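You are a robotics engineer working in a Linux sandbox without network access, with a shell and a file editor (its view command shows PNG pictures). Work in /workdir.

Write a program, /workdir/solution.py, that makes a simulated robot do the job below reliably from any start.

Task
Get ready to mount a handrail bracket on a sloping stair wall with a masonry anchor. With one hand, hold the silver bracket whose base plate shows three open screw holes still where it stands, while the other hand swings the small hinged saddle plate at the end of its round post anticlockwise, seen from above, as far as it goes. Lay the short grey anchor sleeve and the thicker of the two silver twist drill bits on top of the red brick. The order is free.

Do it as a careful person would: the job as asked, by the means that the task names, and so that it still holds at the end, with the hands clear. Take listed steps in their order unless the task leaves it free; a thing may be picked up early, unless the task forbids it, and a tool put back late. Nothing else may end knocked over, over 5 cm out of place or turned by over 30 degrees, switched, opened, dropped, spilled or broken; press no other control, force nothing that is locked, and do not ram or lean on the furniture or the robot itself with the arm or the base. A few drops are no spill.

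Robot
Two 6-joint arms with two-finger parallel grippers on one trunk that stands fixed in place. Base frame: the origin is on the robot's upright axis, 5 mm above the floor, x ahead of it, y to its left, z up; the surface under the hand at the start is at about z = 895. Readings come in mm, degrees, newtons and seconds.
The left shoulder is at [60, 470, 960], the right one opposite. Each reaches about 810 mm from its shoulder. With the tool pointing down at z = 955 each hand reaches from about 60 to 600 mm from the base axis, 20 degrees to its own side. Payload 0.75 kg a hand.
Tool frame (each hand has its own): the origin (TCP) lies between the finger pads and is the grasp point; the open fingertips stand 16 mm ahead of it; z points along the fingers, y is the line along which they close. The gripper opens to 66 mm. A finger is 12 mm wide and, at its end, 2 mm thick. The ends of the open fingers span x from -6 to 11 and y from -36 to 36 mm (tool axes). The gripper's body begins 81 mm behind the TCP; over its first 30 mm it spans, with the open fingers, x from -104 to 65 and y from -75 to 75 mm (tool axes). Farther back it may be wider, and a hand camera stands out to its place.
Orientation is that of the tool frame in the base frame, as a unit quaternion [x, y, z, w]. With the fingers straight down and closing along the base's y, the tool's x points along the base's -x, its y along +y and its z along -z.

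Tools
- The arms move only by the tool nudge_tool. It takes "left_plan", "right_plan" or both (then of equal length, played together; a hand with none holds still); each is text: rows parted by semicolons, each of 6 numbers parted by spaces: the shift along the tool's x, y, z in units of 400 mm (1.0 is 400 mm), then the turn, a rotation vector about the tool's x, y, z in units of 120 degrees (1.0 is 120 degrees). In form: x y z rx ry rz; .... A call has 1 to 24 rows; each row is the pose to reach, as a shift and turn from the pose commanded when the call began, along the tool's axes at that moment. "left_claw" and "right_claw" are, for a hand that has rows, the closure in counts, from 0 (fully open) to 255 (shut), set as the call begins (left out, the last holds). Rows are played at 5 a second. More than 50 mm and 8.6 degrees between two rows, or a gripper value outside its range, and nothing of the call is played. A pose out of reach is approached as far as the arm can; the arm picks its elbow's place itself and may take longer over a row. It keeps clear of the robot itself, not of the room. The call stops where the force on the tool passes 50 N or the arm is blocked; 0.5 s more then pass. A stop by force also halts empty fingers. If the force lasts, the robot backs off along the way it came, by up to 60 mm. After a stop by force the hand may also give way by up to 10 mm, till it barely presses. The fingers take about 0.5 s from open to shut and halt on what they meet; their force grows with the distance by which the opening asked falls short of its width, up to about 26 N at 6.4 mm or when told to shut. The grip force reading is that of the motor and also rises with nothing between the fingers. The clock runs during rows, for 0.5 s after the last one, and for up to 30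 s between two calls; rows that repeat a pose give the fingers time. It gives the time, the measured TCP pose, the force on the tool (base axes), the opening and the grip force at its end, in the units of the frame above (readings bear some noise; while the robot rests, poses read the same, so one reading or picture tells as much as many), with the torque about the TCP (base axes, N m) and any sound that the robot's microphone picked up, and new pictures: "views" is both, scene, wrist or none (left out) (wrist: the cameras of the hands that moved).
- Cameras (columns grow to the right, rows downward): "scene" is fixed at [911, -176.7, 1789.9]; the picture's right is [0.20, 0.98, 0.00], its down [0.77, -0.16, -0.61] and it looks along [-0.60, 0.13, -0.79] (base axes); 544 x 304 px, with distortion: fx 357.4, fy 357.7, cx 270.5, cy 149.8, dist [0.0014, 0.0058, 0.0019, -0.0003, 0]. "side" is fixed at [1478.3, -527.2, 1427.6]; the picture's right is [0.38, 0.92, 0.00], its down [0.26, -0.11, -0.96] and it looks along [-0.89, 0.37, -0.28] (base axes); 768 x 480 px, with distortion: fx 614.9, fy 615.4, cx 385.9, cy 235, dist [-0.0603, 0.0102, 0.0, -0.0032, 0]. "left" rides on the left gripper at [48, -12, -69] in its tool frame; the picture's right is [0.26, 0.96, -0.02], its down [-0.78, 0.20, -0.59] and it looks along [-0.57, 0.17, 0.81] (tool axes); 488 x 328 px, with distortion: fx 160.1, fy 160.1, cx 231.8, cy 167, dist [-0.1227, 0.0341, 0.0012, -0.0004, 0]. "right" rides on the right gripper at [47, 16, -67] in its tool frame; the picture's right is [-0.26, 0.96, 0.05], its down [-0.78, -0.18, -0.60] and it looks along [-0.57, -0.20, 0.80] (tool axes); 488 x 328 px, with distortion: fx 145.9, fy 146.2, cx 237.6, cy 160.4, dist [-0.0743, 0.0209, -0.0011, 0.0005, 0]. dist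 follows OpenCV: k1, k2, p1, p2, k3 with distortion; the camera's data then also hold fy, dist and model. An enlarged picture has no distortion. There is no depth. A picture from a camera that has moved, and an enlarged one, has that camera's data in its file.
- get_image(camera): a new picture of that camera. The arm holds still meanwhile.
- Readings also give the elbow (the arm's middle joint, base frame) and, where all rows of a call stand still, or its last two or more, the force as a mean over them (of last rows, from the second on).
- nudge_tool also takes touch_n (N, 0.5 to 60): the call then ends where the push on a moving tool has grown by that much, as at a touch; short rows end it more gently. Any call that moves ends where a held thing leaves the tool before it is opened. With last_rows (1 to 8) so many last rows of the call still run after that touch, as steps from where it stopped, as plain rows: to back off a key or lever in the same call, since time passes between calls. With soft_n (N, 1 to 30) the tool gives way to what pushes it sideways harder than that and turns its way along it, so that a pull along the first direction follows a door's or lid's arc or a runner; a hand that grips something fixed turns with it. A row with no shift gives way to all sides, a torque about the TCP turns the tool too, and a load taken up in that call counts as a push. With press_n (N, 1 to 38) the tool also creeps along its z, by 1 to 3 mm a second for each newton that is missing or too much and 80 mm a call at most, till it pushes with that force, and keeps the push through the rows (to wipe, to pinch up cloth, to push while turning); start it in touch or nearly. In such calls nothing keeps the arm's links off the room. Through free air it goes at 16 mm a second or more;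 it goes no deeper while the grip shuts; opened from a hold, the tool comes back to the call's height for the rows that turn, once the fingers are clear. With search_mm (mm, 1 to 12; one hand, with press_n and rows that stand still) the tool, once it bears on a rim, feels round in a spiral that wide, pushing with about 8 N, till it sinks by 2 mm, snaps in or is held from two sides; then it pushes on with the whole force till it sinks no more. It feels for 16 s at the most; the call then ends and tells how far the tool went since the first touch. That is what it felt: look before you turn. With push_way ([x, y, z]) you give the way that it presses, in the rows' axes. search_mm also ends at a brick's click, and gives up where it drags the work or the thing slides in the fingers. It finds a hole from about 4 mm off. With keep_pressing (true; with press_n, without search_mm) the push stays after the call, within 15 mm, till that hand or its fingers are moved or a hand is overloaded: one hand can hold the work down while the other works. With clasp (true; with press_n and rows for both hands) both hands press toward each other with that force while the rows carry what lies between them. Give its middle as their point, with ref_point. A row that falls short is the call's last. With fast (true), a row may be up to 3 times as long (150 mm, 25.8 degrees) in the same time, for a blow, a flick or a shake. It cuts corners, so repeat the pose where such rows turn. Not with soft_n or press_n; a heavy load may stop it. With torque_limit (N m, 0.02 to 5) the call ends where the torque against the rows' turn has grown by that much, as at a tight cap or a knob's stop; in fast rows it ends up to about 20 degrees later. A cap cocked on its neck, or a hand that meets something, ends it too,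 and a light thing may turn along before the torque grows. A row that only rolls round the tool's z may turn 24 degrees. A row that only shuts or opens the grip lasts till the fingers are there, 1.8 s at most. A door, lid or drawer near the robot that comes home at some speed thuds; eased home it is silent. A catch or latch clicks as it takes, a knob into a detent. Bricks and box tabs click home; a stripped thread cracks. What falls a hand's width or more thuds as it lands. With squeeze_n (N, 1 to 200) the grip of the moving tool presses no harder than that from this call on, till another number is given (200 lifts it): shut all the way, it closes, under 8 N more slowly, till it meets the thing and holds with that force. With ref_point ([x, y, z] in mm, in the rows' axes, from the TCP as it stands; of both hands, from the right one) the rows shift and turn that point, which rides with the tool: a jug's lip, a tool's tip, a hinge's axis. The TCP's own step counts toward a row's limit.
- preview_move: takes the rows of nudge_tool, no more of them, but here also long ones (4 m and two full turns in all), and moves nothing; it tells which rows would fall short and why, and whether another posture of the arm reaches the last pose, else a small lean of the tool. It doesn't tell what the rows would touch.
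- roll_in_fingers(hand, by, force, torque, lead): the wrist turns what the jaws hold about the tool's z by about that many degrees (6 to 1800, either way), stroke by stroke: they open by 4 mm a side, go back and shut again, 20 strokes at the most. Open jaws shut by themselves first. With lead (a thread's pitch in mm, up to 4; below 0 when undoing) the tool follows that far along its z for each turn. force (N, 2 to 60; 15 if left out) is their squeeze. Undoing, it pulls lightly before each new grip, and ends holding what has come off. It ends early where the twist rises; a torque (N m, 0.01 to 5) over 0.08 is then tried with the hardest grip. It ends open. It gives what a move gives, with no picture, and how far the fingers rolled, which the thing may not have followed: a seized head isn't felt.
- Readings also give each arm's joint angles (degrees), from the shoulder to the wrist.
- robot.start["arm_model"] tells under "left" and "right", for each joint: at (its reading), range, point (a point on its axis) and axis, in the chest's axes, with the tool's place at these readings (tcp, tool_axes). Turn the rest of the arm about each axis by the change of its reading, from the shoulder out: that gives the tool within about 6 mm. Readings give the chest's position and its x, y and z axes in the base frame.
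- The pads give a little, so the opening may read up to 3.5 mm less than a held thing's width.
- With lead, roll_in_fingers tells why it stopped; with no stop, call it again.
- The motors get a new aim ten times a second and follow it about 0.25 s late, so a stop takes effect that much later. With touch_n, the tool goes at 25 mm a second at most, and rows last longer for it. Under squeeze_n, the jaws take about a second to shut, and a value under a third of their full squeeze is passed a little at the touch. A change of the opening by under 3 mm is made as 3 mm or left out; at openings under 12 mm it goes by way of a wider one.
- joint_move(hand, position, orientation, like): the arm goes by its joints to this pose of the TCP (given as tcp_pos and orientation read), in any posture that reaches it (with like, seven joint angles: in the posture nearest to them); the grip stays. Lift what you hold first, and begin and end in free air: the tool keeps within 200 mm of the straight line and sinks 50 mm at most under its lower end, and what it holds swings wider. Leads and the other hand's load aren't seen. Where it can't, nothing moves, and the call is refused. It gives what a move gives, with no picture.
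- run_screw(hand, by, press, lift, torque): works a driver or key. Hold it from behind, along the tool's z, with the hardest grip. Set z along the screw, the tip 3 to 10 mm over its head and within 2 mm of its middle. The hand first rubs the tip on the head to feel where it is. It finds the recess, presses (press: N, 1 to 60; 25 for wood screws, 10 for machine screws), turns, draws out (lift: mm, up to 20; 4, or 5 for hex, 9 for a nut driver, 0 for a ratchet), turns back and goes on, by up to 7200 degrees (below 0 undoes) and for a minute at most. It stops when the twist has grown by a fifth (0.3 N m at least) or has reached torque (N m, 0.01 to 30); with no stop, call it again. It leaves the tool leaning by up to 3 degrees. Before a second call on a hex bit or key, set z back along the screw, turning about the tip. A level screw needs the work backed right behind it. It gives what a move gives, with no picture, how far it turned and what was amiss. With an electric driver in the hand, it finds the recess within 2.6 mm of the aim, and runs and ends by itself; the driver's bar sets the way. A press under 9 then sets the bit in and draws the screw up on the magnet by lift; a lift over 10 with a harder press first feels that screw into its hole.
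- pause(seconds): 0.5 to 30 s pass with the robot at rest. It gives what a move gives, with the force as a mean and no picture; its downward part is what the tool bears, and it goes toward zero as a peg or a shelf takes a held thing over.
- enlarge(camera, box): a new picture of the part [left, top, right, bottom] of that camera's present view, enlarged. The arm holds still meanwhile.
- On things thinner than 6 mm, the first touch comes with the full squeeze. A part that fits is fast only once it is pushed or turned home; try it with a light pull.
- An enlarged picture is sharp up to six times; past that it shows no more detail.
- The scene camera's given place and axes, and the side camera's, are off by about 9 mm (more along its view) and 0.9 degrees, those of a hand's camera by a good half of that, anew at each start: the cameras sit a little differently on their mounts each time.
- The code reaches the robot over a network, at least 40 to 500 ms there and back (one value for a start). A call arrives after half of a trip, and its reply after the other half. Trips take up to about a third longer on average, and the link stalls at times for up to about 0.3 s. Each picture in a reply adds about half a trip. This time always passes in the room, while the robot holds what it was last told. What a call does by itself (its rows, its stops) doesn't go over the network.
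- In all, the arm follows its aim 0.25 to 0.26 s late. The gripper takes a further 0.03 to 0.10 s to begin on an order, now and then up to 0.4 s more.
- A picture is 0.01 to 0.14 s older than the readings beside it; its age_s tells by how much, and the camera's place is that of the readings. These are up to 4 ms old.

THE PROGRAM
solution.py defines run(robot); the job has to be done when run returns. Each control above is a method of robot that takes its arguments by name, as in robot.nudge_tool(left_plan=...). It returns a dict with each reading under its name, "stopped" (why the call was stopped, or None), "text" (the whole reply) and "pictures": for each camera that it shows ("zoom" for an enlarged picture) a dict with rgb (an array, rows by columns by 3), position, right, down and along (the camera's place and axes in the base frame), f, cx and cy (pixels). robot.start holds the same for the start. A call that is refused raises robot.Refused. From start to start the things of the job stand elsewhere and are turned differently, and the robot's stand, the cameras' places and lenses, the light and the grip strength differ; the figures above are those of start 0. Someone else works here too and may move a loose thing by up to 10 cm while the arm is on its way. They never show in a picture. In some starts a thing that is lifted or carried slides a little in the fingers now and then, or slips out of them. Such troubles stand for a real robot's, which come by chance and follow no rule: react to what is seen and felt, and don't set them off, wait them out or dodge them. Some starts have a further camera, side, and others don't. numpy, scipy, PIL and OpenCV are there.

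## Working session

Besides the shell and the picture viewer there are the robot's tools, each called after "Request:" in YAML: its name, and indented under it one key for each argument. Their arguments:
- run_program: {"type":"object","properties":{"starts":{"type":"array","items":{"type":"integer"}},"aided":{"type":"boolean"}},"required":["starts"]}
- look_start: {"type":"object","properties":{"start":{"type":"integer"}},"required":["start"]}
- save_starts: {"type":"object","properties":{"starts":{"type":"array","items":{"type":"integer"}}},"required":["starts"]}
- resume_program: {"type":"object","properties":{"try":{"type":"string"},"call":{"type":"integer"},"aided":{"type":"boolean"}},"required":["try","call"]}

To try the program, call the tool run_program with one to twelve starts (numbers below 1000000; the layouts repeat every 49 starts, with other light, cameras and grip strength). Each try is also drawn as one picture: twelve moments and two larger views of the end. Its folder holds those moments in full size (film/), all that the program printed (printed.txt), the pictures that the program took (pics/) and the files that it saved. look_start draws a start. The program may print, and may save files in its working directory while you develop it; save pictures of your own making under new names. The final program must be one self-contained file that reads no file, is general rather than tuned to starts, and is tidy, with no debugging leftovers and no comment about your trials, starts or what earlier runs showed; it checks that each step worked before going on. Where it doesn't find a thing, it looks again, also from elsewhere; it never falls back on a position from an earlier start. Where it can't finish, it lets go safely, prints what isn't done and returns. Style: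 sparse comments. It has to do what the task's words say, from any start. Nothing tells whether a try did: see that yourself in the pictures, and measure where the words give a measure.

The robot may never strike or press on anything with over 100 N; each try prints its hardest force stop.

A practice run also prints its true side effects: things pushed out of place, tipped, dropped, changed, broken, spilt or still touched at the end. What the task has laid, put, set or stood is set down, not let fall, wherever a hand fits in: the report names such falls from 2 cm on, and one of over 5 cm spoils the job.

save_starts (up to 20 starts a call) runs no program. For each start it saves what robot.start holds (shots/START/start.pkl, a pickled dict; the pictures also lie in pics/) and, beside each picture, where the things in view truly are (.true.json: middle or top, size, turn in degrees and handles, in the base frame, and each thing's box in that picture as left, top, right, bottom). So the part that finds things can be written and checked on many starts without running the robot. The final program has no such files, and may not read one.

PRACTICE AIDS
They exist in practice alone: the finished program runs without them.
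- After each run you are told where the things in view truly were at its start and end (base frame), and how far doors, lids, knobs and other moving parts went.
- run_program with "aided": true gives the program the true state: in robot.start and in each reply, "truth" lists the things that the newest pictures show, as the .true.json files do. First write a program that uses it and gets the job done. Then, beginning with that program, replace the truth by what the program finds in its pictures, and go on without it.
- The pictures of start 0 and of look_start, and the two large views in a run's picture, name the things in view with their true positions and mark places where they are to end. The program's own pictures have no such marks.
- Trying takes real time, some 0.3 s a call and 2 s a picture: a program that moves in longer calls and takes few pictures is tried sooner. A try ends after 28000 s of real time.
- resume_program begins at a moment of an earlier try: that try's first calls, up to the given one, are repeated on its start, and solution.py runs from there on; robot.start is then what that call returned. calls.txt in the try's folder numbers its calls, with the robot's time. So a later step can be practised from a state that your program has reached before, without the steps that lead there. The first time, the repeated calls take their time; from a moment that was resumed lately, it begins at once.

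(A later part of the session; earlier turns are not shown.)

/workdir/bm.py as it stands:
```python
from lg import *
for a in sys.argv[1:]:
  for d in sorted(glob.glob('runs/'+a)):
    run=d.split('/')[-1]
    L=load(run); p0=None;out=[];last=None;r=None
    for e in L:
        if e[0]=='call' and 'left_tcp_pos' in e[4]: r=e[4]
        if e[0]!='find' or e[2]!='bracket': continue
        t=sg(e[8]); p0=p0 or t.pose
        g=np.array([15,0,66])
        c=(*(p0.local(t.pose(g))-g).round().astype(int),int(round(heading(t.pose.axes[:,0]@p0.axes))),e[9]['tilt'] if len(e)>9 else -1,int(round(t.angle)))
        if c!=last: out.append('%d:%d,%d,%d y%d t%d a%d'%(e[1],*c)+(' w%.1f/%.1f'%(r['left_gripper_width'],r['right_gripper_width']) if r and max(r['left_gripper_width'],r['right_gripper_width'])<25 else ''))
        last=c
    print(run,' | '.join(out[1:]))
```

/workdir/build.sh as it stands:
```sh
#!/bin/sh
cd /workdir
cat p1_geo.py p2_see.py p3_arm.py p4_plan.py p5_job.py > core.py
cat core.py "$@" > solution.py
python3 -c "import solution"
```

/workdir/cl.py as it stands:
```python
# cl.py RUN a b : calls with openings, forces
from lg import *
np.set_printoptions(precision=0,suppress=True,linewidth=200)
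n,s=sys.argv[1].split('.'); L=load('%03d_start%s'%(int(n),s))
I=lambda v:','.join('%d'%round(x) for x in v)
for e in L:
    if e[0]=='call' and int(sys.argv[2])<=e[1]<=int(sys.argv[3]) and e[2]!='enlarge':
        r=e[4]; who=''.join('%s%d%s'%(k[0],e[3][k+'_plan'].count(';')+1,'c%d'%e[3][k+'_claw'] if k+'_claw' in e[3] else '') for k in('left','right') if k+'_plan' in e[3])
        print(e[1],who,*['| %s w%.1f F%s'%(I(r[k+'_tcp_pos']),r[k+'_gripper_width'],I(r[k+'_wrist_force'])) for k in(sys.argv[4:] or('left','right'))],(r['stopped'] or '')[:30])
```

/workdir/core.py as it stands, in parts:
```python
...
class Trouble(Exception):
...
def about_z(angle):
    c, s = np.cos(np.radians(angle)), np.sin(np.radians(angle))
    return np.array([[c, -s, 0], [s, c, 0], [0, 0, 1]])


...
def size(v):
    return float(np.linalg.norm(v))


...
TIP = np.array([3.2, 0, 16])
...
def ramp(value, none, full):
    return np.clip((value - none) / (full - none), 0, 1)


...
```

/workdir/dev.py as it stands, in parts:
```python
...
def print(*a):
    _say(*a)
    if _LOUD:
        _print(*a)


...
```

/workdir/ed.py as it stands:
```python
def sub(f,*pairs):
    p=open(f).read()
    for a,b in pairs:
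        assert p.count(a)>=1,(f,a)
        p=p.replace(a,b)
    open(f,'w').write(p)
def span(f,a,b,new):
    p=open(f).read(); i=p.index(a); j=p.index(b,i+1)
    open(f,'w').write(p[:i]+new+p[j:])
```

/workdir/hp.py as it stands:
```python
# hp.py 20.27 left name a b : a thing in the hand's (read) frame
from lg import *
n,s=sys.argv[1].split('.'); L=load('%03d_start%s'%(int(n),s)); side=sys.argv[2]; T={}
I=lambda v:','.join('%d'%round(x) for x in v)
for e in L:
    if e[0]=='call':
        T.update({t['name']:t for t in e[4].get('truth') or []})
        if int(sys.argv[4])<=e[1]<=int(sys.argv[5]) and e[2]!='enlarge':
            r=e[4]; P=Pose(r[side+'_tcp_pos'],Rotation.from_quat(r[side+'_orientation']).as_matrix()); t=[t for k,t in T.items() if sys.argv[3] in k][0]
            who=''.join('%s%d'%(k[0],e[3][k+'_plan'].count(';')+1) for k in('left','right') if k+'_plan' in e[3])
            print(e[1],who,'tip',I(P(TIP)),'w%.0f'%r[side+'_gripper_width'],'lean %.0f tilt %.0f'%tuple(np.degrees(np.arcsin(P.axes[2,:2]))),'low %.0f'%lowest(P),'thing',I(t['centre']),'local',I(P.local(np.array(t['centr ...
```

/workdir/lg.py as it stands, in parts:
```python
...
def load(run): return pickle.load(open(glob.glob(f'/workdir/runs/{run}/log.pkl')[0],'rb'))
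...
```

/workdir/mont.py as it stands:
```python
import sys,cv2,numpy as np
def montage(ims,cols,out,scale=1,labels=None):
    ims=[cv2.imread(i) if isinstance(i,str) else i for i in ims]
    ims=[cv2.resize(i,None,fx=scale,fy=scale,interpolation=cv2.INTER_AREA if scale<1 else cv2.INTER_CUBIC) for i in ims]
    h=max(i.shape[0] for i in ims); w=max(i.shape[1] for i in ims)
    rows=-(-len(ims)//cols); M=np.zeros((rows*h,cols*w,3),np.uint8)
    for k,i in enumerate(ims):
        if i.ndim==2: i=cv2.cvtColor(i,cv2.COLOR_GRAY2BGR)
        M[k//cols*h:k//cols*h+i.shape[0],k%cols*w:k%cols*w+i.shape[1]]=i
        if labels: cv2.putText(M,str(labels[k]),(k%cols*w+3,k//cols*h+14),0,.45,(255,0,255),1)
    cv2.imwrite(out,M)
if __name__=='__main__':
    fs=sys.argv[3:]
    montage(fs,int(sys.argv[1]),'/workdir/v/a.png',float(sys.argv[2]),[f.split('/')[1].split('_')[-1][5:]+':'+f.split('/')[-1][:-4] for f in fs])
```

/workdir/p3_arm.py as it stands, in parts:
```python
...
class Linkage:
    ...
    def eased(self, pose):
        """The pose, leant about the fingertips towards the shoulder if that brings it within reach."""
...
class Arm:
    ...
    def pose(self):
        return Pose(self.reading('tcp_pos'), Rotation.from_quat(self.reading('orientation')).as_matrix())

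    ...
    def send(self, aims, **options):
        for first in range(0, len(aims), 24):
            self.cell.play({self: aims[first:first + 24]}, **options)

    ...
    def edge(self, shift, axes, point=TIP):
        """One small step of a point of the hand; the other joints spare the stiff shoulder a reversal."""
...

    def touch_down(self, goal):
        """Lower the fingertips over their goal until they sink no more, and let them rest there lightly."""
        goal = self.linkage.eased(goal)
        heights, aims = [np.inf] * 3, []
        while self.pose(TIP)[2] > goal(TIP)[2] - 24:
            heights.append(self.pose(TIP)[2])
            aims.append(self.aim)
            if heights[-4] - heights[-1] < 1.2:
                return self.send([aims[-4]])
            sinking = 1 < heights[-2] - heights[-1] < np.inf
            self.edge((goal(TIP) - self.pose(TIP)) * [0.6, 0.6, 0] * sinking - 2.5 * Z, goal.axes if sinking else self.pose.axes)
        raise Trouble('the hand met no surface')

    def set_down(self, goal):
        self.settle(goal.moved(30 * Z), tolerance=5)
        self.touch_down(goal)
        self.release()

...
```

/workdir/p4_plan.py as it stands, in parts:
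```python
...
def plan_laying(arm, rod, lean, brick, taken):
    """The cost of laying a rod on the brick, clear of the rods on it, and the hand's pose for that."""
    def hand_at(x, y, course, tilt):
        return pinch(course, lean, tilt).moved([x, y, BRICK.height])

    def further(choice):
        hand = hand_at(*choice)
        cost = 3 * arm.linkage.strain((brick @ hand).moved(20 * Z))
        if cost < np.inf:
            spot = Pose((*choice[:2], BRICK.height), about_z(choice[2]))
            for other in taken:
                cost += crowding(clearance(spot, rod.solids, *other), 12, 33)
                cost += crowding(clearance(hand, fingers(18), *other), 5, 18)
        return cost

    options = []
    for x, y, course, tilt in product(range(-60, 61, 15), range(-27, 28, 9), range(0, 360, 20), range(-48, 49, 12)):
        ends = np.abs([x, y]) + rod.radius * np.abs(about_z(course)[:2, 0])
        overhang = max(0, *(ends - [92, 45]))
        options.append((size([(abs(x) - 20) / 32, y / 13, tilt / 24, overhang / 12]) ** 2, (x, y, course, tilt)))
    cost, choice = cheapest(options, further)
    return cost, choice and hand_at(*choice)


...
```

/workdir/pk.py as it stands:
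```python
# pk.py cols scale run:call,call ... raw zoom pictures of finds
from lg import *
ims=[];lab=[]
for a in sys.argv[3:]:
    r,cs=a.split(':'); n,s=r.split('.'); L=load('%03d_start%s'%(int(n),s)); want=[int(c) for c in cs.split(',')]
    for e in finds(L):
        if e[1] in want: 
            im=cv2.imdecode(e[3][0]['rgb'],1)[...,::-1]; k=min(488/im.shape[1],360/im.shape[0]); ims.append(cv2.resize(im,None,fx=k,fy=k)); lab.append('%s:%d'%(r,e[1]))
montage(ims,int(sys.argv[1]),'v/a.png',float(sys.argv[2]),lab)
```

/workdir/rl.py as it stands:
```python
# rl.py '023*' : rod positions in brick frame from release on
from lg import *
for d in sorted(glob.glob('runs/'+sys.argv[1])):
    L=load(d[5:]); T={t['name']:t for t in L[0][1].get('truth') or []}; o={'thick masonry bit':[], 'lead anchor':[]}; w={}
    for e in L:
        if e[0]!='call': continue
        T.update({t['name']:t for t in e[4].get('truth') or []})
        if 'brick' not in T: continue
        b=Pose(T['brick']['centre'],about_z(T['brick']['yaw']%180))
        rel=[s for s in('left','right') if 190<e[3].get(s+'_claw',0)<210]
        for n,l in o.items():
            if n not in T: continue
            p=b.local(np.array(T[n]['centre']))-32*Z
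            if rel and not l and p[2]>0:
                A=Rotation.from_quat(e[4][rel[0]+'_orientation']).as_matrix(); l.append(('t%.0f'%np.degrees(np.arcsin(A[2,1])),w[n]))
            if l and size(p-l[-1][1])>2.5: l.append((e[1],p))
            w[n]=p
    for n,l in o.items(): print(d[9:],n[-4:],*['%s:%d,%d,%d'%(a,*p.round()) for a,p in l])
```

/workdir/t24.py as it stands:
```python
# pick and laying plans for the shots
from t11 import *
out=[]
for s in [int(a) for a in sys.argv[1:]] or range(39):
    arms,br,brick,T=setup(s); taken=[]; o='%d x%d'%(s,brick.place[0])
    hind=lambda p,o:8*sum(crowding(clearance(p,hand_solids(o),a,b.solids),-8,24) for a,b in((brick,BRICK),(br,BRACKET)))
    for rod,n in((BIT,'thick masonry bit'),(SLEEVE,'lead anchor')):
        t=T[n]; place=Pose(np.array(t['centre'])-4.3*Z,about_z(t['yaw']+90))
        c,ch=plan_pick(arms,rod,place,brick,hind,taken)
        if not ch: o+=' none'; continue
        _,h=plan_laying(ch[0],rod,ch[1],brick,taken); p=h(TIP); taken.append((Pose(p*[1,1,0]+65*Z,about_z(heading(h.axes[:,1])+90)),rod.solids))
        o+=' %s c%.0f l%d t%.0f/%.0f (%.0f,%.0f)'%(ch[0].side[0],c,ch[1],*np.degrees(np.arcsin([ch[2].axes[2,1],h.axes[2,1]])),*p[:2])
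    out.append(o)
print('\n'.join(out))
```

```bash
cd /workdir && python3 hp.py 23.9 left thick 146 157 | cut -d' ' -f1,3-; python3 hp.py 23.27 left thick 141 150| cut -d' ' -f1,3-; python3 - <<'E'
from lg import *
for r,n in(('023_start27',140),('023_start27',147),('023_start9',146),('023_start9',153)):
    print([ (t['tilt'],t['foot_top_z']) for e in load(r) if e[0]=='call' and e[1]==n for t in e[4]['truth'] if t['name']=='thick masonry bit'])
E
```

```text
146 tip 708,185,989 w6 lean -13 tilt -47 low 988 thing 712,192,984 local -3,5,20 el51
147 tip 707,185,985 w6 lean -13 tilt -47 low 984 thing 712,192,980 local -4,5,21 el52
148 tip 707,185,984 w6 lean -13 tilt -47 low 983 thing 712,191,979 local -3,5,21 el52
149 tip 708,185,983 w6 lean -13 tilt -47 low 981 thing 712,192,978 local -4,5,20 el53
150 tip 708,185,981 w6 lean -13 tilt -47 low 979 thing 713,191,975 local -4,5,21 el53
151 tip 708,185,980 w6 lean -13 tilt -47 low 979 thing 713,192,975 local -4,5,21 el53
152 tip 709,185,980 w6 lean -13 tilt -48 low 978 thing 714,191,975 local -4,5,21 el53
153 tip 709,184,980 w6 lean -13 tilt -48 low 977 thing 714,191,975 local -3,5,21 el54
154 tip 708,185,980 w6 lean -13 tilt -47 low 979 thing 713,192,975 local -4,5,21 el53
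155 tip 708,184,982 w13 lean -13 tilt -47 low 981 thing 737,170,973 local 2,-13,47 el53
156 tip 708,184,983 w13 lean -13 tilt -47 low 981 thing 741,166,973 local 4,-17,51 el53
157 tip 708,185,983 w13 lean -13 tilt -47 low 981 thing 741,166,973 local 4,-17,51 el53
141 tip 617,98,979 w6 lean 6 tilt -33 low 1014 thing 617,99,981 local 3,0,14 el42
142 tip 617,99,975 w6 lean 5 tilt -33 low 1011 thing 617,100,977 local 2,-1,14 el42
143 tip 617,98,974 w6 lean 5 tilt -33 low 1010 thing 617,100,975 local 2,0,14 el42
144 tip 618,98,967 w6 lean 5 tilt -33 low 1003 thing 618,100,969 local 2,-1,14 el43
145 tip 617,98,966 w6 lean 5 tilt -32 low 1003 thing 616,99,968 local 2,0,14 el43
146 tip 617,97,967 w6 lean 5 tilt -33 low 1003 thing 617,99,968 local 2,-1,14 el43
147 tip 618,97,967 w6 lean 6 tilt -33 low 1002 thing 618,98,968 local 2,-1,15 el43
148 tip 617,98,966 w6 lean 5 tilt -33 low 1002 thing 617,99,967 local 2,-1,15 el43
149 tip 617,98,966 w12 lean 5 tilt -33 low 1002 thing 638,97,959 local -3,-14,32 el43
150 tip 617,98,971 w12 lean 6 tilt -33 low 1007 thing 640,97,959 local -3,-13,37 el42
[(91, [978.0, 989.0])]
[(91, [962.0, 974.0])]
[(89, [978.0, 990.0])]
[(89, [969.0, 981.0])]
```

```bash
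cd /workdir && python3 - <<'E'
from ed import *
span('p3_arm.py',"    def touch_down","    def set_down",'''    def touch_down(self, goal):
        """Lower the fingertips over their goal until they lag by more than friction has made them, and ease off."""
        goal = self.linkage.eased(goal)
        aims, lag, sunk = [], 0.0, 0.0
        while (height := (self.pose(TIP) - goal(TIP))[2]) > -24:
            if lag > (6.3 if height < 18 else 16):
                return self.send([aims[-3]])
            aims.append(self.aim)
            self.edge((goal(TIP) - self.pose(TIP)) * [0.6, 0.6, 0] * (sunk > 1) - 2.5 * Z, goal.axes if sunk > 1 else self.pose.axes)
            sunk = height - (self.pose(TIP) - goal(TIP))[2]
            lag = (min(lag, 0) if sunk > 1 else lag) + 2.5 - max(sunk, 0)
        raise Trouble('the hand met no surface')

''')
sub('p3_arm.py',("lag = (min(lag, 0) if sunk > 1 else lag) + 2.5 - max(sunk, 0)","lag = max((min(lag, 0) if sunk > 1 else lag) + 2.5 - max(sunk, 0), -6)"))
sub('p4_plan.py',("        options.append((size([(abs(x) - 20) / 32, y / 13,","        rolled = y + 18 * ramp(abs(tilt), 30, 48) * np.sign(tilt) * about_z(course)[1, 1]\n        options.append((size([(abs(x) - 20) / 32, rolled / 13,"))
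E
python3 --version; ./build.sh dev.py; (python3 t24.py 9 > /tmp/a.txt &) ; python3 t24.py 18 27; cat /tmp/a.txt
```

```text
Python 3.13.15
18 x636 r c12 l36 t-5/48 (-45,18) l c4 l36 t0/24 (45,0)
27 x624 l c10 l12 t-15/-36 (30,9) l c8 l12 t0/48 (60,27)
9 x703 l c12 l-12 t-15/48 (-15,-18) l c13 l-36 t0/48 (60,-27)
```

Request:
run_program:
  starts: [50,52,55,60,66,67,83,85]
  aided: true

```text
start 50: the program ran to its end; ended at 347 s after 259 calls; force stops 0; side effects: none; picture: runs/024_start50/film.png
truly, at the start (base frame, mm): bare handrail bracket middle [362.0, 46.0, 929.0], turned -144.0 degrees; bracket saddle middle [401.0, -8.0, 958.0], turned to -0.0 degrees (shut -40.0, open 40.0); lead anchor middle [461.0, 152.0, 896.0], turned -115.0 degrees; brick middle [612.0, 119.0, 924.0], turned 87.0 degrees; thick masonry bit middle [490.0, 127.0, 896.0], turned -31.0 degrees; pointed pan-head screw middle [454.0, 198.0, 896.0], turned 27.0 degrees; machine screw middle [533.0, -54.0, 896.0], turned 66.0 degrees; concrete screw middle [535.0, -157.0, 896.0], turned -70.0 degrees; concrete screw middle [536.0, -166.0, 896.0], turned -65.0 degrees; machine screw middle [540.0, -30.0, 896.0], turned 84.0 degrees; concrete screw middle [536.0, -175.0, 896.0], turned -61.0 degrees; thin masonry bit middle [541.0, -277.0, 894.0], turned -62.0 degrees; bracket cover plate middle [646.0, -146.0, 895.0], turned 8.0 degrees; drill speed slider middle [451.0, -486.0, 1135.0], slid to 0.0 (shut 0.0, open 12.0); hammer drill middle [458.0, -488.0, 1032.0], turned 80.0 degrees
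truly, at the end (base frame, mm): bare handrail bracket middle [361.0, 43.0, 929.0], turned -137.0 degrees; bracket saddle middle [407.0, -2.0, 958.0], turned to 40.0 degrees (shut -40.0, open 40.0); lead anchor middle [594.0, 63.0, 961.0], turned -103.0 degrees; brick middle [610.0, 121.0, 924.0], turned 87.0 degrees; thick masonry bit middle [602.0, 143.0, 961.0], turned -5.0 degrees; drill speed slider middle [451.0, -486.0, 1135.0], slid to 0.0 (shut 0.0, open 12.0); hammer drill middle [458.0, -488.0, 1032.0], turned 80.0 degrees; drill trigger middle [491.0, -494.0, 1054.0], slid to -0.0 (shut 0.0, open 8.0); drill mode collar middle [515.0, -498.0, 1102.0], turned to 45.0 degrees (shut 0.0, open 90.0); drill chuck middle [547.0, -504.0, 1102.0], turned to 0.0 degrees (shut 0.0, open 150.0); pointed pan-head screw middle [455.0, 199.0, 896.0], turned 29.0 degrees; battery pack middle [480.0, -492.0, 917.0], turned 80.0 degrees; blow-out pump middle [352.0, 600.0, 913.0], turned -176.0 degrees; thin masonry bit middle [541.0, -277.0, 894.0], turned -62.0 degrees
truly, parts that move: bracket saddle turns from -40 (shut) to 40 (open) degrees: -0 at the start, -0 to 40 on the way, 40 at the end; drill speed slider slides from 0 (shut) to 12 (open) mm: 0 at the start, 0 to 0 on the way, 0 at the end; drill direction switch slides from -5 (shut) to 5 (open) mm: -0 at the start, -0 to -0 on the way, -0 at the end; drill trigger slides from 0 (shut) to 8 (open) mm: -0 at the start, -0 to -0 on the way, -0 at the end; drill mode collar turns from 0 (shut) to 90 (open) degrees: 45 at the start, 45 to 45 on the way, 45 at the end; drill chuck turns from 0 (shut) to 150 (open) degrees: 0 at the start, 0 to 0 on the way, 0 at the end

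start 52: the program ran to its end; ended at 357 s after 281 calls; force stops 0; side effects: none; picture: runs/024_start52/film.png
truly, at the start (base frame, mm): bare handrail bracket middle [413.0, 80.0, 943.0], turned -149.0 degrees; bracket saddle middle [448.0, 23.0, 972.0], turned to -0.0 degrees (shut -40.0, open 40.0); lead anchor middle [498.0, 195.0, 911.0], turned -118.0 degrees; brick middle [631.0, 176.0, 939.0], turned 102.0 degrees; thick masonry bit middle [526.0, 168.0, 910.0], turned -34.0 degrees; pointed pan-head screw middle [494.0, 241.0, 911.0], turned 24.0 degrees; concrete screw middle [556.0, -117.0, 911.0], turned -73.0 degrees; concrete screw middle [557.0, -126.0, 911.0], turned -68.0 degrees; concrete screw middle [555.0, -135.0, 911.0], turned -64.0 degrees; machine screw middle [559.0, -14.0, 910.0], turned 63.0 degrees; machine screw middle [567.0, 9.0, 910.0], turned 81.0 degrees; drill chuck middle [522.0, -355.0, 1116.0], turned to 0.0 degrees (shut 0.0, open 150.0); drill mode collar middle [506.0, -384.0, 1116.0], turned to 45.0 degrees (shut 0.0, open 90.0); thin masonry bit middle [556.0, -237.0, 909.0], turned -65.0 degrees; drill speed slider middle [474.0, -441.0, 1150.0], slid to 0.0 (shut 0.0, open 12.0); hammer drill middle [478.0, -434.0, 1047.0], turned 151.0 degrees
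truly, at the end (base frame, mm): bare handrail bracket middle [411.0, 81.0, 943.0], turned -146.0 degrees; bracket saddle middle [451.0, 28.0, 972.0], turned to 40.0 degrees (shut -40.0, open 40.0); lead anchor middle [604.0, 223.0, 976.0], turned 173.0 degrees; brick middle [629.0, 177.0, 939.0], turned 103.0 degrees; thick masonry bit middle [631.0, 191.0, 975.0], turned 173.0 degrees; drill speed slider middle [474.0, -441.0, 1150.0], slid to 0.0 (shut 0.0, open 12.0); drill mode collar middle [506.0, -384.0, 1116.0], turned to 45.0 degrees (shut 0.0, open 90.0); hammer drill middle [478.0, -434.0, 1047.0], turned 151.0 degrees; drill chuck middle [522.0, -355.0, 1116.0], turned to 0.0 degrees (shut 0.0, open 150.0); drill trigger middle [494.0, -405.0, 1069.0], slid to -0.0 (shut 0.0, open 8.0); battery pack middle [489.0, -415.0, 931.0], turned 151.0 degrees; pack release button middle [517.0, -363.0, 926.0], turned to -0.0 degrees (shut 0.0, open 12.0); pointed pan-head screw middle [494.0, 241.0, 911.0], turned 24.0 degrees; thin masonry bit middle [556.0, -237.0, 909.0], turned -65.0 degrees
truly, parts that move: bracket saddle turns from -40 (shut) to 40 (open) degrees: -0 at the start, -0 to 40 on the way, 40 at the end; drill chuck turns from 0 (shut) to 150 (open) degrees: 0 at the start, 0 to 0 on the way, 0 at the end; drill mode collar turns from 0 (shut) to 90 (open) degrees: 45 at the start, 45 to 45 on the way, 45 at the end; drill speed slider slides from 0 (shut) to 12 (open) mm: 0 at the start, 0 to 0 on the way, 0 at the end; pack release button turns from 0 (shut) to 12 (open) degrees: -0 at the start, -0 to -0 on the way, -0 at the end; drill trigger slides from 0 (shut) to 8 (open) mm: -0 at the start, -0 to -0 on the way, -0 at the end

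start 55: the program ran to its end; ended at 430 s after 321 calls; force stops 0; side effects: none; picture: runs/024_start55/film.png
truly, at the start (base frame, mm): bare handrail bracket middle [354.0, -124.0, 931.0], turned 170.0 degrees; bracket saddle middle [343.0, -190.0, 960.0], turned to -0.0 degrees (shut -40.0, open 40.0); lead anchor middle [487.0, -32.0, 898.0], turned -121.0 degrees; brick middle [628.0, -57.0, 926.0], turned 100.0 degrees; thick masonry bit middle [514.0, -60.0, 898.0], turned -36.0 degrees; blow-out pump middle [423.0, 424.0, 914.0], turned 178.0 degrees; pump plunger middle [431.0, 642.0, 914.0], slid to -0.0 (shut 0.0, open 90.0); hole brush middle [535.0, 442.0, 902.0], turned 179.0 degrees; machine screw middle [539.0, -244.0, 897.0], turned 60.0 degrees; machine screw middle [548.0, -221.0, 897.0], turned 79.0 degrees; pointed pan-head screw middle [486.0, 14.0, 898.0], turned 21.0 degrees; concrete screw middle [531.0, -347.0, 898.0], turned -75.0 degrees; concrete screw middle [531.0, -356.0, 898.0], turned -71.0 degrees; concrete screw middle [529.0, -365.0, 898.0], turned -67.0 degrees; mounted handrail bracket middle [480.0, 809.0, 1179.0], turned -4.0 degrees; thin masonry bit middle [525.0, -467.0, 896.0], turned -67.0 degrees
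truly, at the end (base frame, mm): bare handrail bracket middle [355.0, -123.0, 931.0], turned 171.0 degrees; bracket saddle middle [348.0, -188.0, 960.0], turned to 40.0 degrees (shut -40.0, open 40.0); lead anchor middle [631.0, -26.0, 964.0], turned 162.0 degrees; brick middle [627.0, -56.0, 926.0], turned 100.0 degrees; thick masonry bit middle [632.0, -77.0, 963.0], turned -10.0 degrees; blow-out pump middle [423.0, 424.0, 914.0], turned 178.0 degrees; hammer drill middle [432.0, -676.0, 1034.0], turned 82.0 degrees; concrete screw middle [531.0, -347.0, 898.0], turned -75.0 degrees; concrete screw middle [529.0, -365.0, 898.0], turned -67.0 degrees; concrete screw middle [531.0, -356.0, 898.0], turned -71.0 degrees; machine screw middle [539.0, -244.0, 897.0], turned 60.0 degrees; drill mode collar middle [489.0, -683.0, 1104.0], turned to 45.0 degrees (shut 0.0, open 90.0); drill trigger middle [465.0, -680.0, 1056.0], slid to -0.0 (shut 0.0, open 8.0); thin masonry bit middle [525.0, -467.0, 896.0], turned -67.0 degrees
truly, parts that move: bracket saddle turns from -40 (shut) to 40 (open) degrees: -0 at the start, -0.9 to 40 on the way, 40 at the end; pump plunger slides from 0 (shut) to 90 (open) mm: -0 at the start, -0 to -0 on the way, -0 at the end; drill direction switch slides from -5 (shut) to 5 (open) mm: -0 at the start, -0 to -0 on the way, -0 at the end; drill trigger slides from 0 (shut) to 8 (open) mm: -0 at the start, -0 to -0 on the way, -0 at the end; drill mode collar turns from 0 (shut) to 90 (open) degrees: 45 at the start, 45 to 45 on the way, 45 at the end

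start 60: the program ran to its end; ended at 1097 s after 976 calls; force stops 0; side effects: none; picture: runs/024_start60/film.png
truly, at the start (base frame, mm): bare handrail bracket middle [379.0, 182.0, 937.0], turned -117.0 degrees; bracket saddle middle [438.0, 152.0, 966.0], turned to 0.0 degrees (shut -40.0, open 40.0); lead anchor middle [527.0, 300.0, 905.0], turned -115.0 degrees; brick middle [674.0, 281.0, 933.0], turned 102.0 degrees; thick masonry bit middle [556.0, 274.0, 904.0], turned -31.0 degrees; drill speed slider middle [521.0, -364.0, 1144.0], slid to 0.0 (shut 0.0, open 12.0); hammer drill middle [526.0, -358.0, 1041.0], turned 140.0 degrees; pointed pan-head screw middle [521.0, 345.0, 905.0], turned 26.0 degrees; drill direction switch middle [535.0, -347.0, 1081.0], slid to -0.0 (shut -5.0, open 5.0); drill trigger middle [547.0, -332.0, 1063.0], slid to -0.0 (shut 0.0, open 8.0); drill mode collar middle [562.0, -314.0, 1110.0], turned to 45.0 degrees (shut 0.0, open 90.0); safety goggles middle [493.0, -548.0, 938.0], turned 106.0 degrees; drill chuck middle [583.0, -289.0, 1110.0], turned to 0.0 degrees (shut 0.0, open 150.0); battery pack middle [540.0, -341.0, 925.0], turned 140.0 degrees; pack release button middle [578.0, -296.0, 920.0], turned to -0.0 degrees (shut 0.0, open 12.0); machine screw middle [605.0, 117.0, 904.0], turned 84.0 degrees
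truly, at the end (base frame, mm): bare handrail bracket middle [376.0, 180.0, 937.0], turned -115.0 degrees; bracket saddle middle [436.0, 156.0, 966.0], turned to 40.0 degrees (shut -40.0, open 40.0); lead anchor middle [667.0, 233.0, 970.0], turned -88.0 degrees; brick middle [673.0, 281.0, 933.0], turned 102.0 degrees; thick masonry bit middle [658.0, 323.0, 969.0], turned 13.0 degrees; drill speed slider middle [521.0, -364.0, 1144.0], slid to 0.0 (shut 0.0, open 12.0); hammer drill middle [526.0, -358.0, 1041.0], turned 140.0 degrees; drill direction switch middle [535.0, -347.0, 1081.0], slid to -0.0 (shut -5.0, open 5.0); drill mode collar middle [562.0, -314.0, 1110.0], turned to 45.0 degrees (shut 0.0, open 90.0); drill trigger middle [547.0, -332.0, 1063.0], slid to -0.0 (shut 0.0, open 8.0); drill chuck middle [583.0, -289.0, 1110.0], turned to 0.0 degrees (shut 0.0, open 150.0); battery pack middle [540.0, -341.0, 925.0], turned 140.0 degrees; pointed pan-head screw middle [529.0, 354.0, 905.0], turned 32.0 degrees; safety goggles middle [493.0, -548.0, 938.0], turned 106.0 degrees; pack release button middle [578.0, -296.0, 920.0], turned to -0.0 degrees (shut 0.0, open 12.0)
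truly, parts that move: bracket saddle turns from -40 (shut) to 40 (open) degrees: 0 at the start, 0 to 40 on the way, 40 at the end; drill speed slider slides from 0 (shut) to 12 (open) mm: 0 at the start, 0 to 0 on the way, 0 at the end; drill direction switch slides from -5 (shut) to 5 (open) mm: -0 at the start, -0 to -0 on the way, -0 at the end; drill trigger slides from 0 (shut) to 8 (open) mm: -0 at the start, -0 to -0 on the way, -0 at the end; drill mode collar turns from 0 (shut) to 90 (open) degrees: 45 at the start, 45 to 45 on the way, 45 at the end; drill chuck turns from 0 (shut) to 150 (open) degrees: 0 at the start, 0 to 0 on the way, 0 at the end; pack release button turns from 0 (shut) to 12 (open) degrees: -0 at the start, -0 to -0 on the way, -0 at the end
anchor sleeve: the left hand does not get to the brick
anchor sleeve: the left hand does not see the anchor sleeve where it was
anchor sleeve: the left hand does not get to the brick
anchor sleeve: the left hand does not get to the brick

start 66: the program ran to its end; ended at 367 s after 341 calls; force stops 0; side effects: none; picture: runs/024_start66/film.png
truly, at the start (base frame, mm): bare handrail bracket middle [446.0, 49.0, 944.0], turned -175.0 degrees; bracket saddle middle [452.0, -17.0, 973.0], turned to -0.0 degrees (shut -40.0, open 40.0); lead anchor middle [503.0, 207.0, 911.0], turned -120.0 degrees; brick middle [635.0, 214.0, 939.0], turned -106.0 degrees; thick masonry bit middle [530.0, 180.0, 911.0], turned -36.0 degrees; pointed pan-head screw middle [500.0, 253.0, 911.0], turned 22.0 degrees; concrete screw middle [550.0, -106.0, 911.0], turned -75.0 degrees; concrete screw middle [550.0, -115.0, 911.0], turned -70.0 degrees; concrete screw middle [549.0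, -125.0, 911.0], turned -66.0 degrees; machine screw middle [557.0, -4.0, 910.0], turned 61.0 degrees; machine screw middle [566.0, 19.0, 910.0], turned 79.0 degrees; thin masonry bit middle [546.0, -227.0, 909.0], turned -67.0 degrees; drill speed slider middle [442.0, -436.0, 1150.0], slid to 0.0 (shut 0.0, open 12.0); hammer drill middle [449.0, -438.0, 1047.0], turned 77.0 degrees; drill trigger middle [481.0, -446.0, 1069.0], slid to -0.0 (shut 0.0, open 8.0); bracket cover plate middle [661.0, -106.0, 910.0], turned 3.0 degrees
truly, at the end (base frame, mm): bare handrail bracket middle [443.0, 57.0, 944.0], turned -172.0 degrees; bracket saddle middle [455.0, -7.0, 973.0], turned to 40.0 degrees (shut -40.0, open 40.0); lead anchor middle [620.0, 186.0, 977.0], turned -153.0 degrees; brick middle [632.0, 213.0, 939.0], turned -106.0 degrees; thick masonry bit middle [636.0, 230.0, 976.0], turned -157.0 degrees; drill speed slider middle [442.0, -436.0, 1150.0], slid to 0.0 (shut 0.0, open 12.0); hammer drill middle [449.0, -438.0, 1047.0], turned 77.0 degrees; drill trigger middle [481.0, -446.0, 1069.0], slid to -0.0 (shut 0.0, open 8.0); drill mode collar middle [505.0, -451.0, 1117.0], turned to 45.0 degrees (shut 0.0, open 90.0); drill chuck middle [537.0, -459.0, 1117.0], turned to 0.0 degrees (shut 0.0, open 150.0); battery pack middle [471.0, -443.0, 931.0], turned 77.0 degrees; pointed pan-head screw middle [502.0, 256.0, 911.0], turned 23.0 degrees; thin masonry bit middle [546.0, -227.0, 909.0], turned -67.0 degrees; safety goggles middle [402.0, -635.0, 941.0], turned 102.0 degrees
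truly, parts that move: bracket saddle turns from -40 (shut) to 40 (open) degrees: -0 at the start, -0.1 to 40 on the way, 40 at the end; drill speed slider slides from 0 (shut) to 12 (open) mm: 0 at the start, 0 to 0 on the way, 0 at the end; drill trigger slides from 0 (shut) to 8 (open) mm: -0 at the start, -0 to -0 on the way, -0 at the end; drill mode collar turns from 0 (shut) to 90 (open) degrees: 45 at the start, 45 to 45 on the way, 45 at the end; drill chuck turns from 0 (shut) to 150 (open) degrees: 0 at the start, 0 to 0 on the way, 0 at the end; pack release button turns from 0 (shut) to 12 (open) degrees: -0 at the start, -0 to -0 on the way, -0 at the end; drill direction switch slides from -5 (shut) to 5 (open) mm: -0 at the start, -0 to -0 on the way, -0 at the end

start 67: the program ran to its end; ended at 367 s after 276 calls; force stops 0; side effects: none; picture: runs/024_start67/film.png
truly, at the start (base frame, mm): bare handrail bracket middle [375.0, -18.0, 927.0], turned 137.0 degrees; bracket saddle middle [330.0, -67.0, 956.0], turned to -0.0 degrees (shut -40.0, open 40.0); lead anchor middle [479.0, 61.0, 895.0], turned -113.0 degrees; brick middle [636.0, 46.0, 923.0], turned 97.0 degrees; thick masonry bit middle [509.0, 36.0, 894.0], turned -29.0 degrees; pointed pan-head screw middle [471.0, 107.0, 895.0], turned 28.0 degrees; machine screw middle [556.0, -143.0, 894.0], turned 67.0 degrees; machine screw middle [563.0, -119.0, 894.0], turned 86.0 degrees; concrete screw middle [561.0, -246.0, 895.0], turned -68.0 degrees; concrete screw middle [562.0, -254.0, 895.0], turned -64.0 degrees; concrete screw middle [561.0, -264.0, 895.0], turned -60.0 degrees
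truly, at the end (base frame, mm): bare handrail bracket middle [375.0, -17.0, 927.0], turned 138.0 degrees; bracket saddle middle [334.0, -68.0, 956.0], turned to 40.0 degrees (shut -40.0, open 40.0); lead anchor middle [666.0, 69.0, 960.0], turned -8.0 degrees; brick middle [635.0, 45.0, 923.0], turned 97.0 degrees; thick masonry bit middle [683.0, -12.0, 959.0], turned -155.0 degrees; drill chuck middle [530.0, -502.0, 1100.0], turned to 0.0 degrees (shut 0.0, open 150.0); drill mode collar middle [518.0, -532.0, 1100.0], turned to 45.0 degrees (shut 0.0, open 90.0); drill speed slider middle [492.0, -592.0, 1133.0], slid to 0.0 (shut 0.0, open 12.0); drill direction switch middle [501.0, -571.0, 1071.0], slid to -0.0 (shut -5.0, open 5.0); drill trigger middle [508.0, -554.0, 1053.0], slid to -0.0 (shut 0.0, open 8.0); blow-out pump middle [359.0, 506.0, 911.0], turned -175.0 degrees; hammer drill middle [495.0, -585.0, 1031.0], turned 157.0 degrees; pack release button middle [527.0, -510.0, 910.0], turned to -0.0 degrees (shut 0.0, open 12.0); concrete screw middle [561.0, -264.0, 895.0], turned -60.0 degrees; concrete screw middle [562.0, -254.0, 895.0], turned -64.0 degrees; concrete screw middle [561.0, -246.0, 895.0], turned -68.0 degrees
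truly, parts that move: bracket saddle turns from -40 (shut) to 40 (open) degrees: -0 at the start, -0 to 40 on the way, 40 at the end; drill chuck turns from 0 (shut) to 150 (open) degrees: 0 at the start, 0 to 0 on the way, 0 at the end; drill mode collar turns from 0 (shut) to 90 (open) degrees: 45 at the start, 45 to 45 on the way, 45 at the end; drill speed slider slides from 0 (shut) to 12 (open) mm: 0 at the start, 0 to 0 on the way, 0 at the end; drill trigger slides from 0 (shut) to 8 (open) mm: -0 at the start, -0 to -0 on the way, -0 at the end; pack release button turns from 0 (shut) to 12 (open) degrees: -0 at the start, -0 to -0 on the way, -0 at the end; drill direction switch slides from -5 (shut) to 5 (open) mm: -0 at the start, -0 to -0 on the way, -0 at the end

start 83: the program ran to its end; ended at 634 s after 567 calls; force stops 0; side effects: bracket was pushed out of place; picture: runs/024_start83/film.png
truly, at the start (base frame, mm): bare handrail bracket middle [374.0, 144.0, 930.0], turned -132.0 degrees; bracket saddle middle [424.0, 100.0, 959.0], turned to -0.0 degrees (shut -40.0, open 40.0); lead anchor middle [468.0, 210.0, 898.0], turned -111.0 degrees; brick middle [610.0, 235.0, 925.0], turned -86.0 degrees; thick masonry bit middle [498.0, 186.0, 897.0], turned -27.0 degrees; drill speed slider middle [498.0, -434.0, 1136.0], slid to 0.0 (shut 0.0, open 12.0); hammer drill middle [505.0, -431.0, 1034.0], turned 112.0 degrees; drill direction switch middle [519.0, -426.0, 1073.0], slid to -0.0 (shut -5.0, open 5.0); drill trigger middle [536.0, -419.0, 1055.0], slid to -0.0 (shut 0.0, open 8.0); pointed pan-head screw middle [459.0, 255.0, 897.0], turned 30.0 degrees; drill mode collar middle [558.0, -410.0, 1103.0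], turned to 45.0 degrees (shut 0.0, open 90.0); drill chuck middle [588.0, -397.0, 1103.0], turned to 0.0 degrees (shut 0.0, open 150.0); battery pack middle [526.0, -423.0, 918.0], turned 112.0 degrees; safety goggles middle [494.0, -638.0, 925.0], turned 110.0 degrees; pack release button middle [580.0, -401.0, 912.0], turned to -0.0 degrees (shut 0.0, open 12.0); machine screw middle [558.0, 33.0, 897.0], turned 88.0 degrees
truly, at the end (base frame, mm): bare handrail bracket middle [379.0, 173.0, 930.0], turned -99.0 degrees; bracket saddle middle [444.0, 166.0, 959.0], turned to 40.0 degrees (shut -40.0, open 40.0); lead anchor middle [611.0, 189.0, 963.0], turned 143.0 degrees; brick middle [610.0, 235.0, 925.0], turned -86.0 degrees; thick masonry bit middle [607.0, 262.0, 962.0], turned -57.0 degrees; drill speed slider middle [498.0, -434.0, 1136.0], slid to 0.0 (shut 0.0, open 12.0); hammer drill middle [505.0, -431.0, 1034.0], turned 112.0 degrees; drill direction switch middle [519.0, -426.0, 1073.0], slid to -0.0 (shut -5.0, open 5.0); drill mode collar middle [558.0, -410.0, 1103.0], turned to 45.0 degrees (shut 0.0, open 90.0); drill trigger middle [536.0, -419.0, 1055.0], slid to -0.0 (shut 0.0, open 8.0); drill chuck middle [588.0, -397.0, 1103.0], turned to 0.0 degrees (shut 0.0, open 150.0); pointed pan-head screw middle [459.0, 256.0, 897.0], turned 30.0 degrees; battery pack middle [526.0, -423.0, 918.0], turned 112.0 degrees
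truly, parts that move: bracket saddle turns from -40 (shut) to 40 (open) degrees: -0 at the start, -0 to 40 on the way, 40 at the end; drill speed slider slides from 0 (shut) to 12 (open) mm: 0 at the start, 0 to 0 on the way, 0 at the end; drill direction switch slides from -5 (shut) to 5 (open) mm: -0 at the start, -0 to -0 on the way, -0 at the end; drill trigger slides from 0 (shut) to 8 (open) mm: -0 at the start, -0 to -0 on the way, -0 at the end; drill mode collar turns from 0 (shut) to 90 (open) degrees: 45 at the start, 45 to 45 on the way, 45 at the end; drill chuck turns from 0 (shut) to 150 (open) degrees: 0 at the start, 0 to 0 on the way, 0 at the end; pack release button turns from 0 (shut) to 12 (open) degrees: -0 at the start, -0 to -0 on the way, -0 at the end
bracket: the saddle is short of its stop
bracket: the saddle is short of its stop

start 85: the program ran to its end; ended at 310 s after 303 calls; force stops 0; side effects: none; picture: runs/024_start85/film.png
truly, at the start (base frame, mm): bare handrail bracket middle [382.0, 203.0, 932.0], turned -139.0 degrees; bracket saddle middle [425.0, 153.0, 961.0], turned to 0.0 degrees (shut -40.0, open 40.0); lead anchor middle [497.0, 291.0, 899.0], turned -118.0 degrees; brick middle [657.0, 283.0, 927.0], turned 92.0 degrees; thick masonry bit middle [525.0, 264.0, 899.0], turned -34.0 degrees; drill speed slider middle [472.0, -352.0, 1138.0], slid to 0.0 (shut 0.0, open 12.0); hammer drill middle [479.0, -350.0, 1035.0], turned 108.0 degrees; drill direction switch middle [494.0, -345.0, 1075.0], slid to -0.0 (shut -5.0, open 5.0); drill trigger middle [511.0, -340.0, 1057.0], slid to -0.0 (shut 0.0, open 8.0); drill mode collar middle [534.0, -332.0, 1105.0], turned to 45.0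 degrees (shut 0.0, open 90.0); safety goggles middle [422.0, -553.0, 929.0], turned 103.0 degrees; pointed pan-head screw middle [494.0, 337.0, 899.0], turned 23.0 degrees; drill chuck middle [565.0, -321.0, 1105.0], turned to 0.0 degrees (shut 0.0, open 150.0); battery pack middle [501.0, -343.0, 920.0], turned 108.0 degrees; pack release button middle [556.0, -324.0, 914.0], turned to -0.0 degrees (shut 0.0, open 12.0); machine screw middle [566.0, 105.0, 899.0], turned 81.0 degrees
truly, at the end (base frame, mm): bare handrail bracket middle [382.0, 203.0, 932.0], turned -139.0 degrees; bracket saddle middle [428.0, 156.0, 961.0], turned to 40.0 degrees (shut -40.0, open 40.0); lead anchor middle [647.0, 340.0, 965.0], turned 142.0 degrees; brick middle [658.0, 284.0, 927.0], turned 92.0 degrees; thick masonry bit middle [662.0, 305.0, 964.0], turned 142.0 degrees; drill speed slider middle [472.0, -352.0, 1138.0], slid to 0.0 (shut 0.0, open 12.0); hammer drill middle [479.0, -350.0, 1035.0], turned 108.0 degrees; drill direction switch middle [494.0, -345.0, 1075.0], slid to -0.0 (shut -5.0, open 5.0); drill mode collar middle [534.0, -332.0, 1105.0], turned to 45.0 degrees (shut 0.0, open 90.0); drill trigger middle [511.0, -340.0, 1057.0], slid to -0.0 (shut 0.0, open 8.0); drill chuck middle [565.0, -321.0, 1105.0], turned to 0.0 degrees (shut 0.0, open 150.0); battery pack middle [501.0, -343.0, 920.0], turned 108.0 degrees; pointed pan-head screw middle [494.0, 338.0, 899.0], turned 23.0 degrees; safety goggles middle [422.0, -553.0, 929.0], turned 103.0 degrees; pack release button middle [556.0, -324.0, 914.0], turned to -0.0 degrees (shut 0.0, open 12.0)
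truly, parts that move: bracket saddle turns from -40 (shut) to 40 (open) degrees: 0 at the start, 0 to 40 on the way, 40 at the end; drill speed slider slides from 0 (shut) to 12 (open) mm: 0 at the start, 0 to 0 on the way, 0 at the end; drill direction switch slides from -5 (shut) to 5 (open) mm: -0 at the start, -0 to -0 on the way, -0 at the end; drill trigger slides from 0 (shut) to 8 (open) mm: -0 at the start, -0 to -0 on the way, -0 at the end; drill mode collar turns from 0 (shut) to 90 (open) degrees: 45 at the start, 45 to 45 on the way, 45 at the end; drill chuck turns from 0 (shut) to 150 (open) degrees: 0 at the start, 0 to 0 on the way, 0 at the end; pack release button turns from 0 (shut) to 12 (open) degrees: -0 at the start, -0 to -0 on the way, -0 at the end
```

```bash
cd /workdir; python3 rl.py '024*'; python3 bm.py '024*'; grep bracket runs/024_start83/dev.txt | sed 's/ [0-9.]*s$//; s/bracket //' | head -34 | paste - - ; grep -B1 'get to' runs/024_start60/dev.txt
```

```text
start50  bit t-38:21,10,7 156:23,8,5
start50 chor t11:-57,13,6
start52  bit t37:15,0,5 177:14,-4,4
start52 chor t26:51,19,7 264:50,14,5
start55  bit t-37:-20,2,6 176:-22,-5,5 297:-22,-2,5
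start55 chor t-48:41,19,8 297:28,-11,6
start60  bit t-25:44,10,6 200:44,6,4
start60 chor t12:-41,14,6 919:-44,15,5
start66  bit t27:16,2,6
start66 chor t28:-31,7,6 321:-29,4,6
start67  bit t49:-41,15,7 171:-57,-28,4 172:-62,-41,4
start67 chor t-36:25,8,8 257:22,-27,5 258:20,-34,5
start83  bit t12:30,3,6 435:28,1,5
start83 chor t24:-46,3,7
start85  bit t20:24,-1,6 177:22,-4,5
start85 chor t21:58,10,6
024_start50 30:1,1,0 y1 t0 a0 | 33:1,1,-1 y1 t0 a0 | 52:0,-2,0 y7 t0 a35 | 58:0,-1,0 y6 t0 a35 | 66:0,-1,0 y7 t0 a40 | 82:1,-1,0 y7 t0 a40
024_start52 27:1,0,0 y1 t0 a0 | 49:0,0,-1 y3 t2 a40 | 65:-3,-1,0 y3 t0 a40
024_start55 40:0,-1,0 y0 t0 a0 | 54:0,0,0 y1 t0 a40
024_start60 45:-1,-1,0 y-2 t0 a0 | 66:-2,-3,0 y2 t0 a40
024_start66 41:1,0,0 y0 t0 a0 | 59:2,-2,-4 y-1 t4 a0 | 76:3,-3,-6 y-2 t8 a0 | 96:3,-4,-8 y4 t10 a40 | 113:-8,-2,0 y3 t0 a40
024_start67 26:0,-1,0 y1 t1 a0 | 29:0,0,0 y0 t1 a0 | 47:0,0,0 y2 t1 a40 | 64:-1,0,0 y1 t0 a40
024_start83 30:1,1,0 y1 t0 a0 | 51:0,1,-1 y1 t1 a0 | 67:-2,0,-2 y1 t5 a0 | 84:-4,-4,-5 y10 t30 a0 | 101:-6,-4,-6 y9 t40 a0 | 120:3,18,0 y4 t0 a0 | 138:3,19,0 y5 t0 a0 | 157:2,15,-2 y5 t2 a0 | 175:4,14,-5 y11 t8 a0 | 178:4,14,-5 y11 t7 a0 | 193:3,14,-5 y11 t8 a1 | 209:2,12,-5 y10 t7 a1 | 226:1,15,0 y11 t0 a1 | 243:1,16,0 y11 t0 a1 | 262:2,9,-1 y23 t8 a19 | 279:3,8,-4 y24 t9 a19 | 297:0,8,-5 y25 t10 a25 | 313:-3,9,-5 y27 t27 a40 | 328:-18,32,0 y33 t0 a40
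024_start85 32:-1,0,0 y0 t0 a0 | 53:0,0,0 y0 t0 a40
  9 s0.59 d[ 5 -1  2] y0 a-0/-0	 12 s0.59 d[-6 18  7] y3 a-1/-0
 14 s0.66 d[-10  17   8] y3 a-2/-0	 16 s0.68 d[-11  17   7] y2 a0/-0
 22 s0.73 d[-11  17   7] y2 a-0/-0	 30 s0.61 d[-3  1  1] y-0 a1/0
 33 s0.67 d[-1  2  2] y0 a0/0	 37 s0.68 d[-1  2  2] y-0 a1/0
 40 s0.70 d[-1  2  2] y-0 a1/0	 51 s0.64 d[-3  3  3] y-1 a1/0
 55 s0.69 d[-2  3  4] y-0 a-0/0	 58 s0.69 d[-2  3  4] y-1 a1/0
 67 s0.63 d[-4  4  5] y1 a-0/0	 71 s0.70 d[-4  7  8] y-1 a1/0
 73 s0.67 d[-4  8  9] y-0 a1/0	 84 s0.60 d[-2 26 19] y6 a1/0
 87 s0.64 d[-2 30 23] y6 a2/0	 89 s0.68 d[-1 30 25] y6 a1/0
101 s0.60 d[-1 33 31] y10 a3/0	bracket: the saddle is short of its stop
120 s0.60 d[ 6 -1  2] y-0 a1/0	123 s0.59 d[-6 16  6] y2 a-1/0
125 s0.66 d[-10  16   7] y5 a-3/0	127 s0.67 d[-11  17   5] y1 a1/0
130 s0.68 d[-11  16   6] y2 a0/0	138 s0.62 d[-2  0  1] y-1 a2/0
141 s0.66 d[-1  1  2] y-0 a1/0	144 s0.66 d[-1  1  3] y-1 a1/0
147 s0.69 d[0 1 2] y-1 a1/0	157 s0.62 d[-3  3  6] y-0 a1/0
160 s0.65 d[-3  3  6] y-1 a1/0	163 s0.69 d[-2  4  5] y-0 a0/0
175 s0.63 d[-10   2   9] y-0 a2/0	178 s0.64 d[-9  3 11] y0 a0/0
332 brick   s0.26 d[ 4 16 -6] y-5 a0/0 0.4s
anchor sleeve: the left hand does not get to the brick
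--
611 brick   s0.33 d[ 2 17 -6] y-4 a0/0 0.3s
anchor sleeve: the left hand does not get to the brick
--
752 brick   s0.27 d[ 0 17 -6] y1 a0/0 0.5s
anchor sleeve: the left hand does not get to the brick
```

```bash
cd /workdir; python3 cl.py 24.83 20 84 | grep c255; python3 cl.py 24.66 20 96 | grep c255; cat rel.py; python3 pk.py 3 0.85 24.83:37,40,58 24.66:48,66,83; grep bracket runs/024_start66/dev.txt | sed 's/ [0-9.]*s$//; s/bracket //' | paste - - -
```

```text
25 r2c255 | 251,328,1211 w66.0 F0,-2,-7 | 374,148,970 w15.1 F-1,-10,1 
46 l2c255 | 441,119,982 w3.6 F-3,5,-2 | 373,148,969 w15.1 F-3,-8,4 
60 l2c255 | 440,120,978 w4.4 F6,1,5 | 372,148,969 w15.1 F2,3,0 
76 l2c255 | 438,118,977 w4.4 F0,4,4 | 370,149,970 w14.8 F-3,-5,0 
37 l2c255 | 442,22,964 w14.8 F0,0,4 | 253,-329,1216 w66.1 F10,7,10 
55 r2c255 | 439,20,963 w14.8 F-2,0,5 | 456,-25,989 w10.9 F-4,-4,1 
72 r2c255 | 438,19,962 w14.6 F-2,0,3 | 455,-27,986 w10.6 F-11,-11,0 
86 r2c255 | 439,19,962 w14.8 F-2,1,4 | 450,-34,986 w2.0 F-9,-7,0 
# rel.py 16.36 a b : hand relative to seen bracket at each find
from lg import *
np.set_printoptions(precision=0,suppress=True,linewidth=200)
n,s=sys.argv[1].split('.'); L=load('%03d_start%s'%(int(n),s)); r=None
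for e in L:
    if e[0]=='call':
        if 'left_tcp_pos' in e[4]: r=e[4]
        if e[2]=='enlarge': cam=e[3]['camera']
    if e[0]=='find' and e[2]=='bracket' and cam!='scene' and int(sys.argv[2])<=e[1]<=int(sys.argv[3]):
        p=Pose(r[cam+'_tcp_pos'],Rotation.from_quat(r[cam+'_orientation']).as_matrix()); b=sg(e[7]); h=b.pose.inverse()@p; w=r[cam+'_gripper_width']
        print(e[1],cam[0],'s%.2f'%b.score,'grip',h(POST_GRIP),'tip',h(TIP),'z',(h.axes[:,2]*100),'x',h.axes[:,0]*100,'w%.0f'%w,'gaps',np.array([clearance(h,fingers(round(w)),Pose(),[q]) for q in BRACKET.solids]),'tilt',turn_of(b.pose.level().axes.T@b.pose.axes))
  9 s0.58 d[ -6  -7 -12] y0 a-1/-0	 13 s0.54 d[ 177 -707  -12] y13 a-4/-0	 15 s0.26 d[245 273 -12] y-112 a2/-0
 19 s0.53 d[ 4 -1 -8] y-0 a-6/-0	 25 s0.71 d[ -1   1 -10] y-2 a1/-0	 27 s0.69 d[-2 -1 -9] y-2 a1/-0
 30 s0.73 d[-3 -2 -7] y-2 a-0/-0	 34 s0.72 d[-3 -3 -7] y-2 a-0/-0	 41 s0.62 d[ 4 -1 -3] y-1 a-1/0
 45 s0.58 d[ 6  3 -5] y-1 a-8/0	 48 s0.61 d[ 7  5 -8] y-1 a6/0	 51 s0.60 d[ 6  3 -6] y-1 a5/0
 59 s0.54 d[ 7 11 -4] y-1 a-1/-0	 63 s0.65 d[4 4 4] y-2 a0/-0	 66 s0.60 d[ 7  9 -1] y-1 a-1/-0
 76 s0.59 d[5 7 7] y-2 a-1/-0	 79 s0.59 d[5 7 8] y-2 a0/-0	 82 s0.63 d[5 7 7] y-2 a1/-0
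 96 s0.49 d[16 19  7] y-12 a47/40	113 s0.63 d[-4  0 -7] y-1 a39/40	
```

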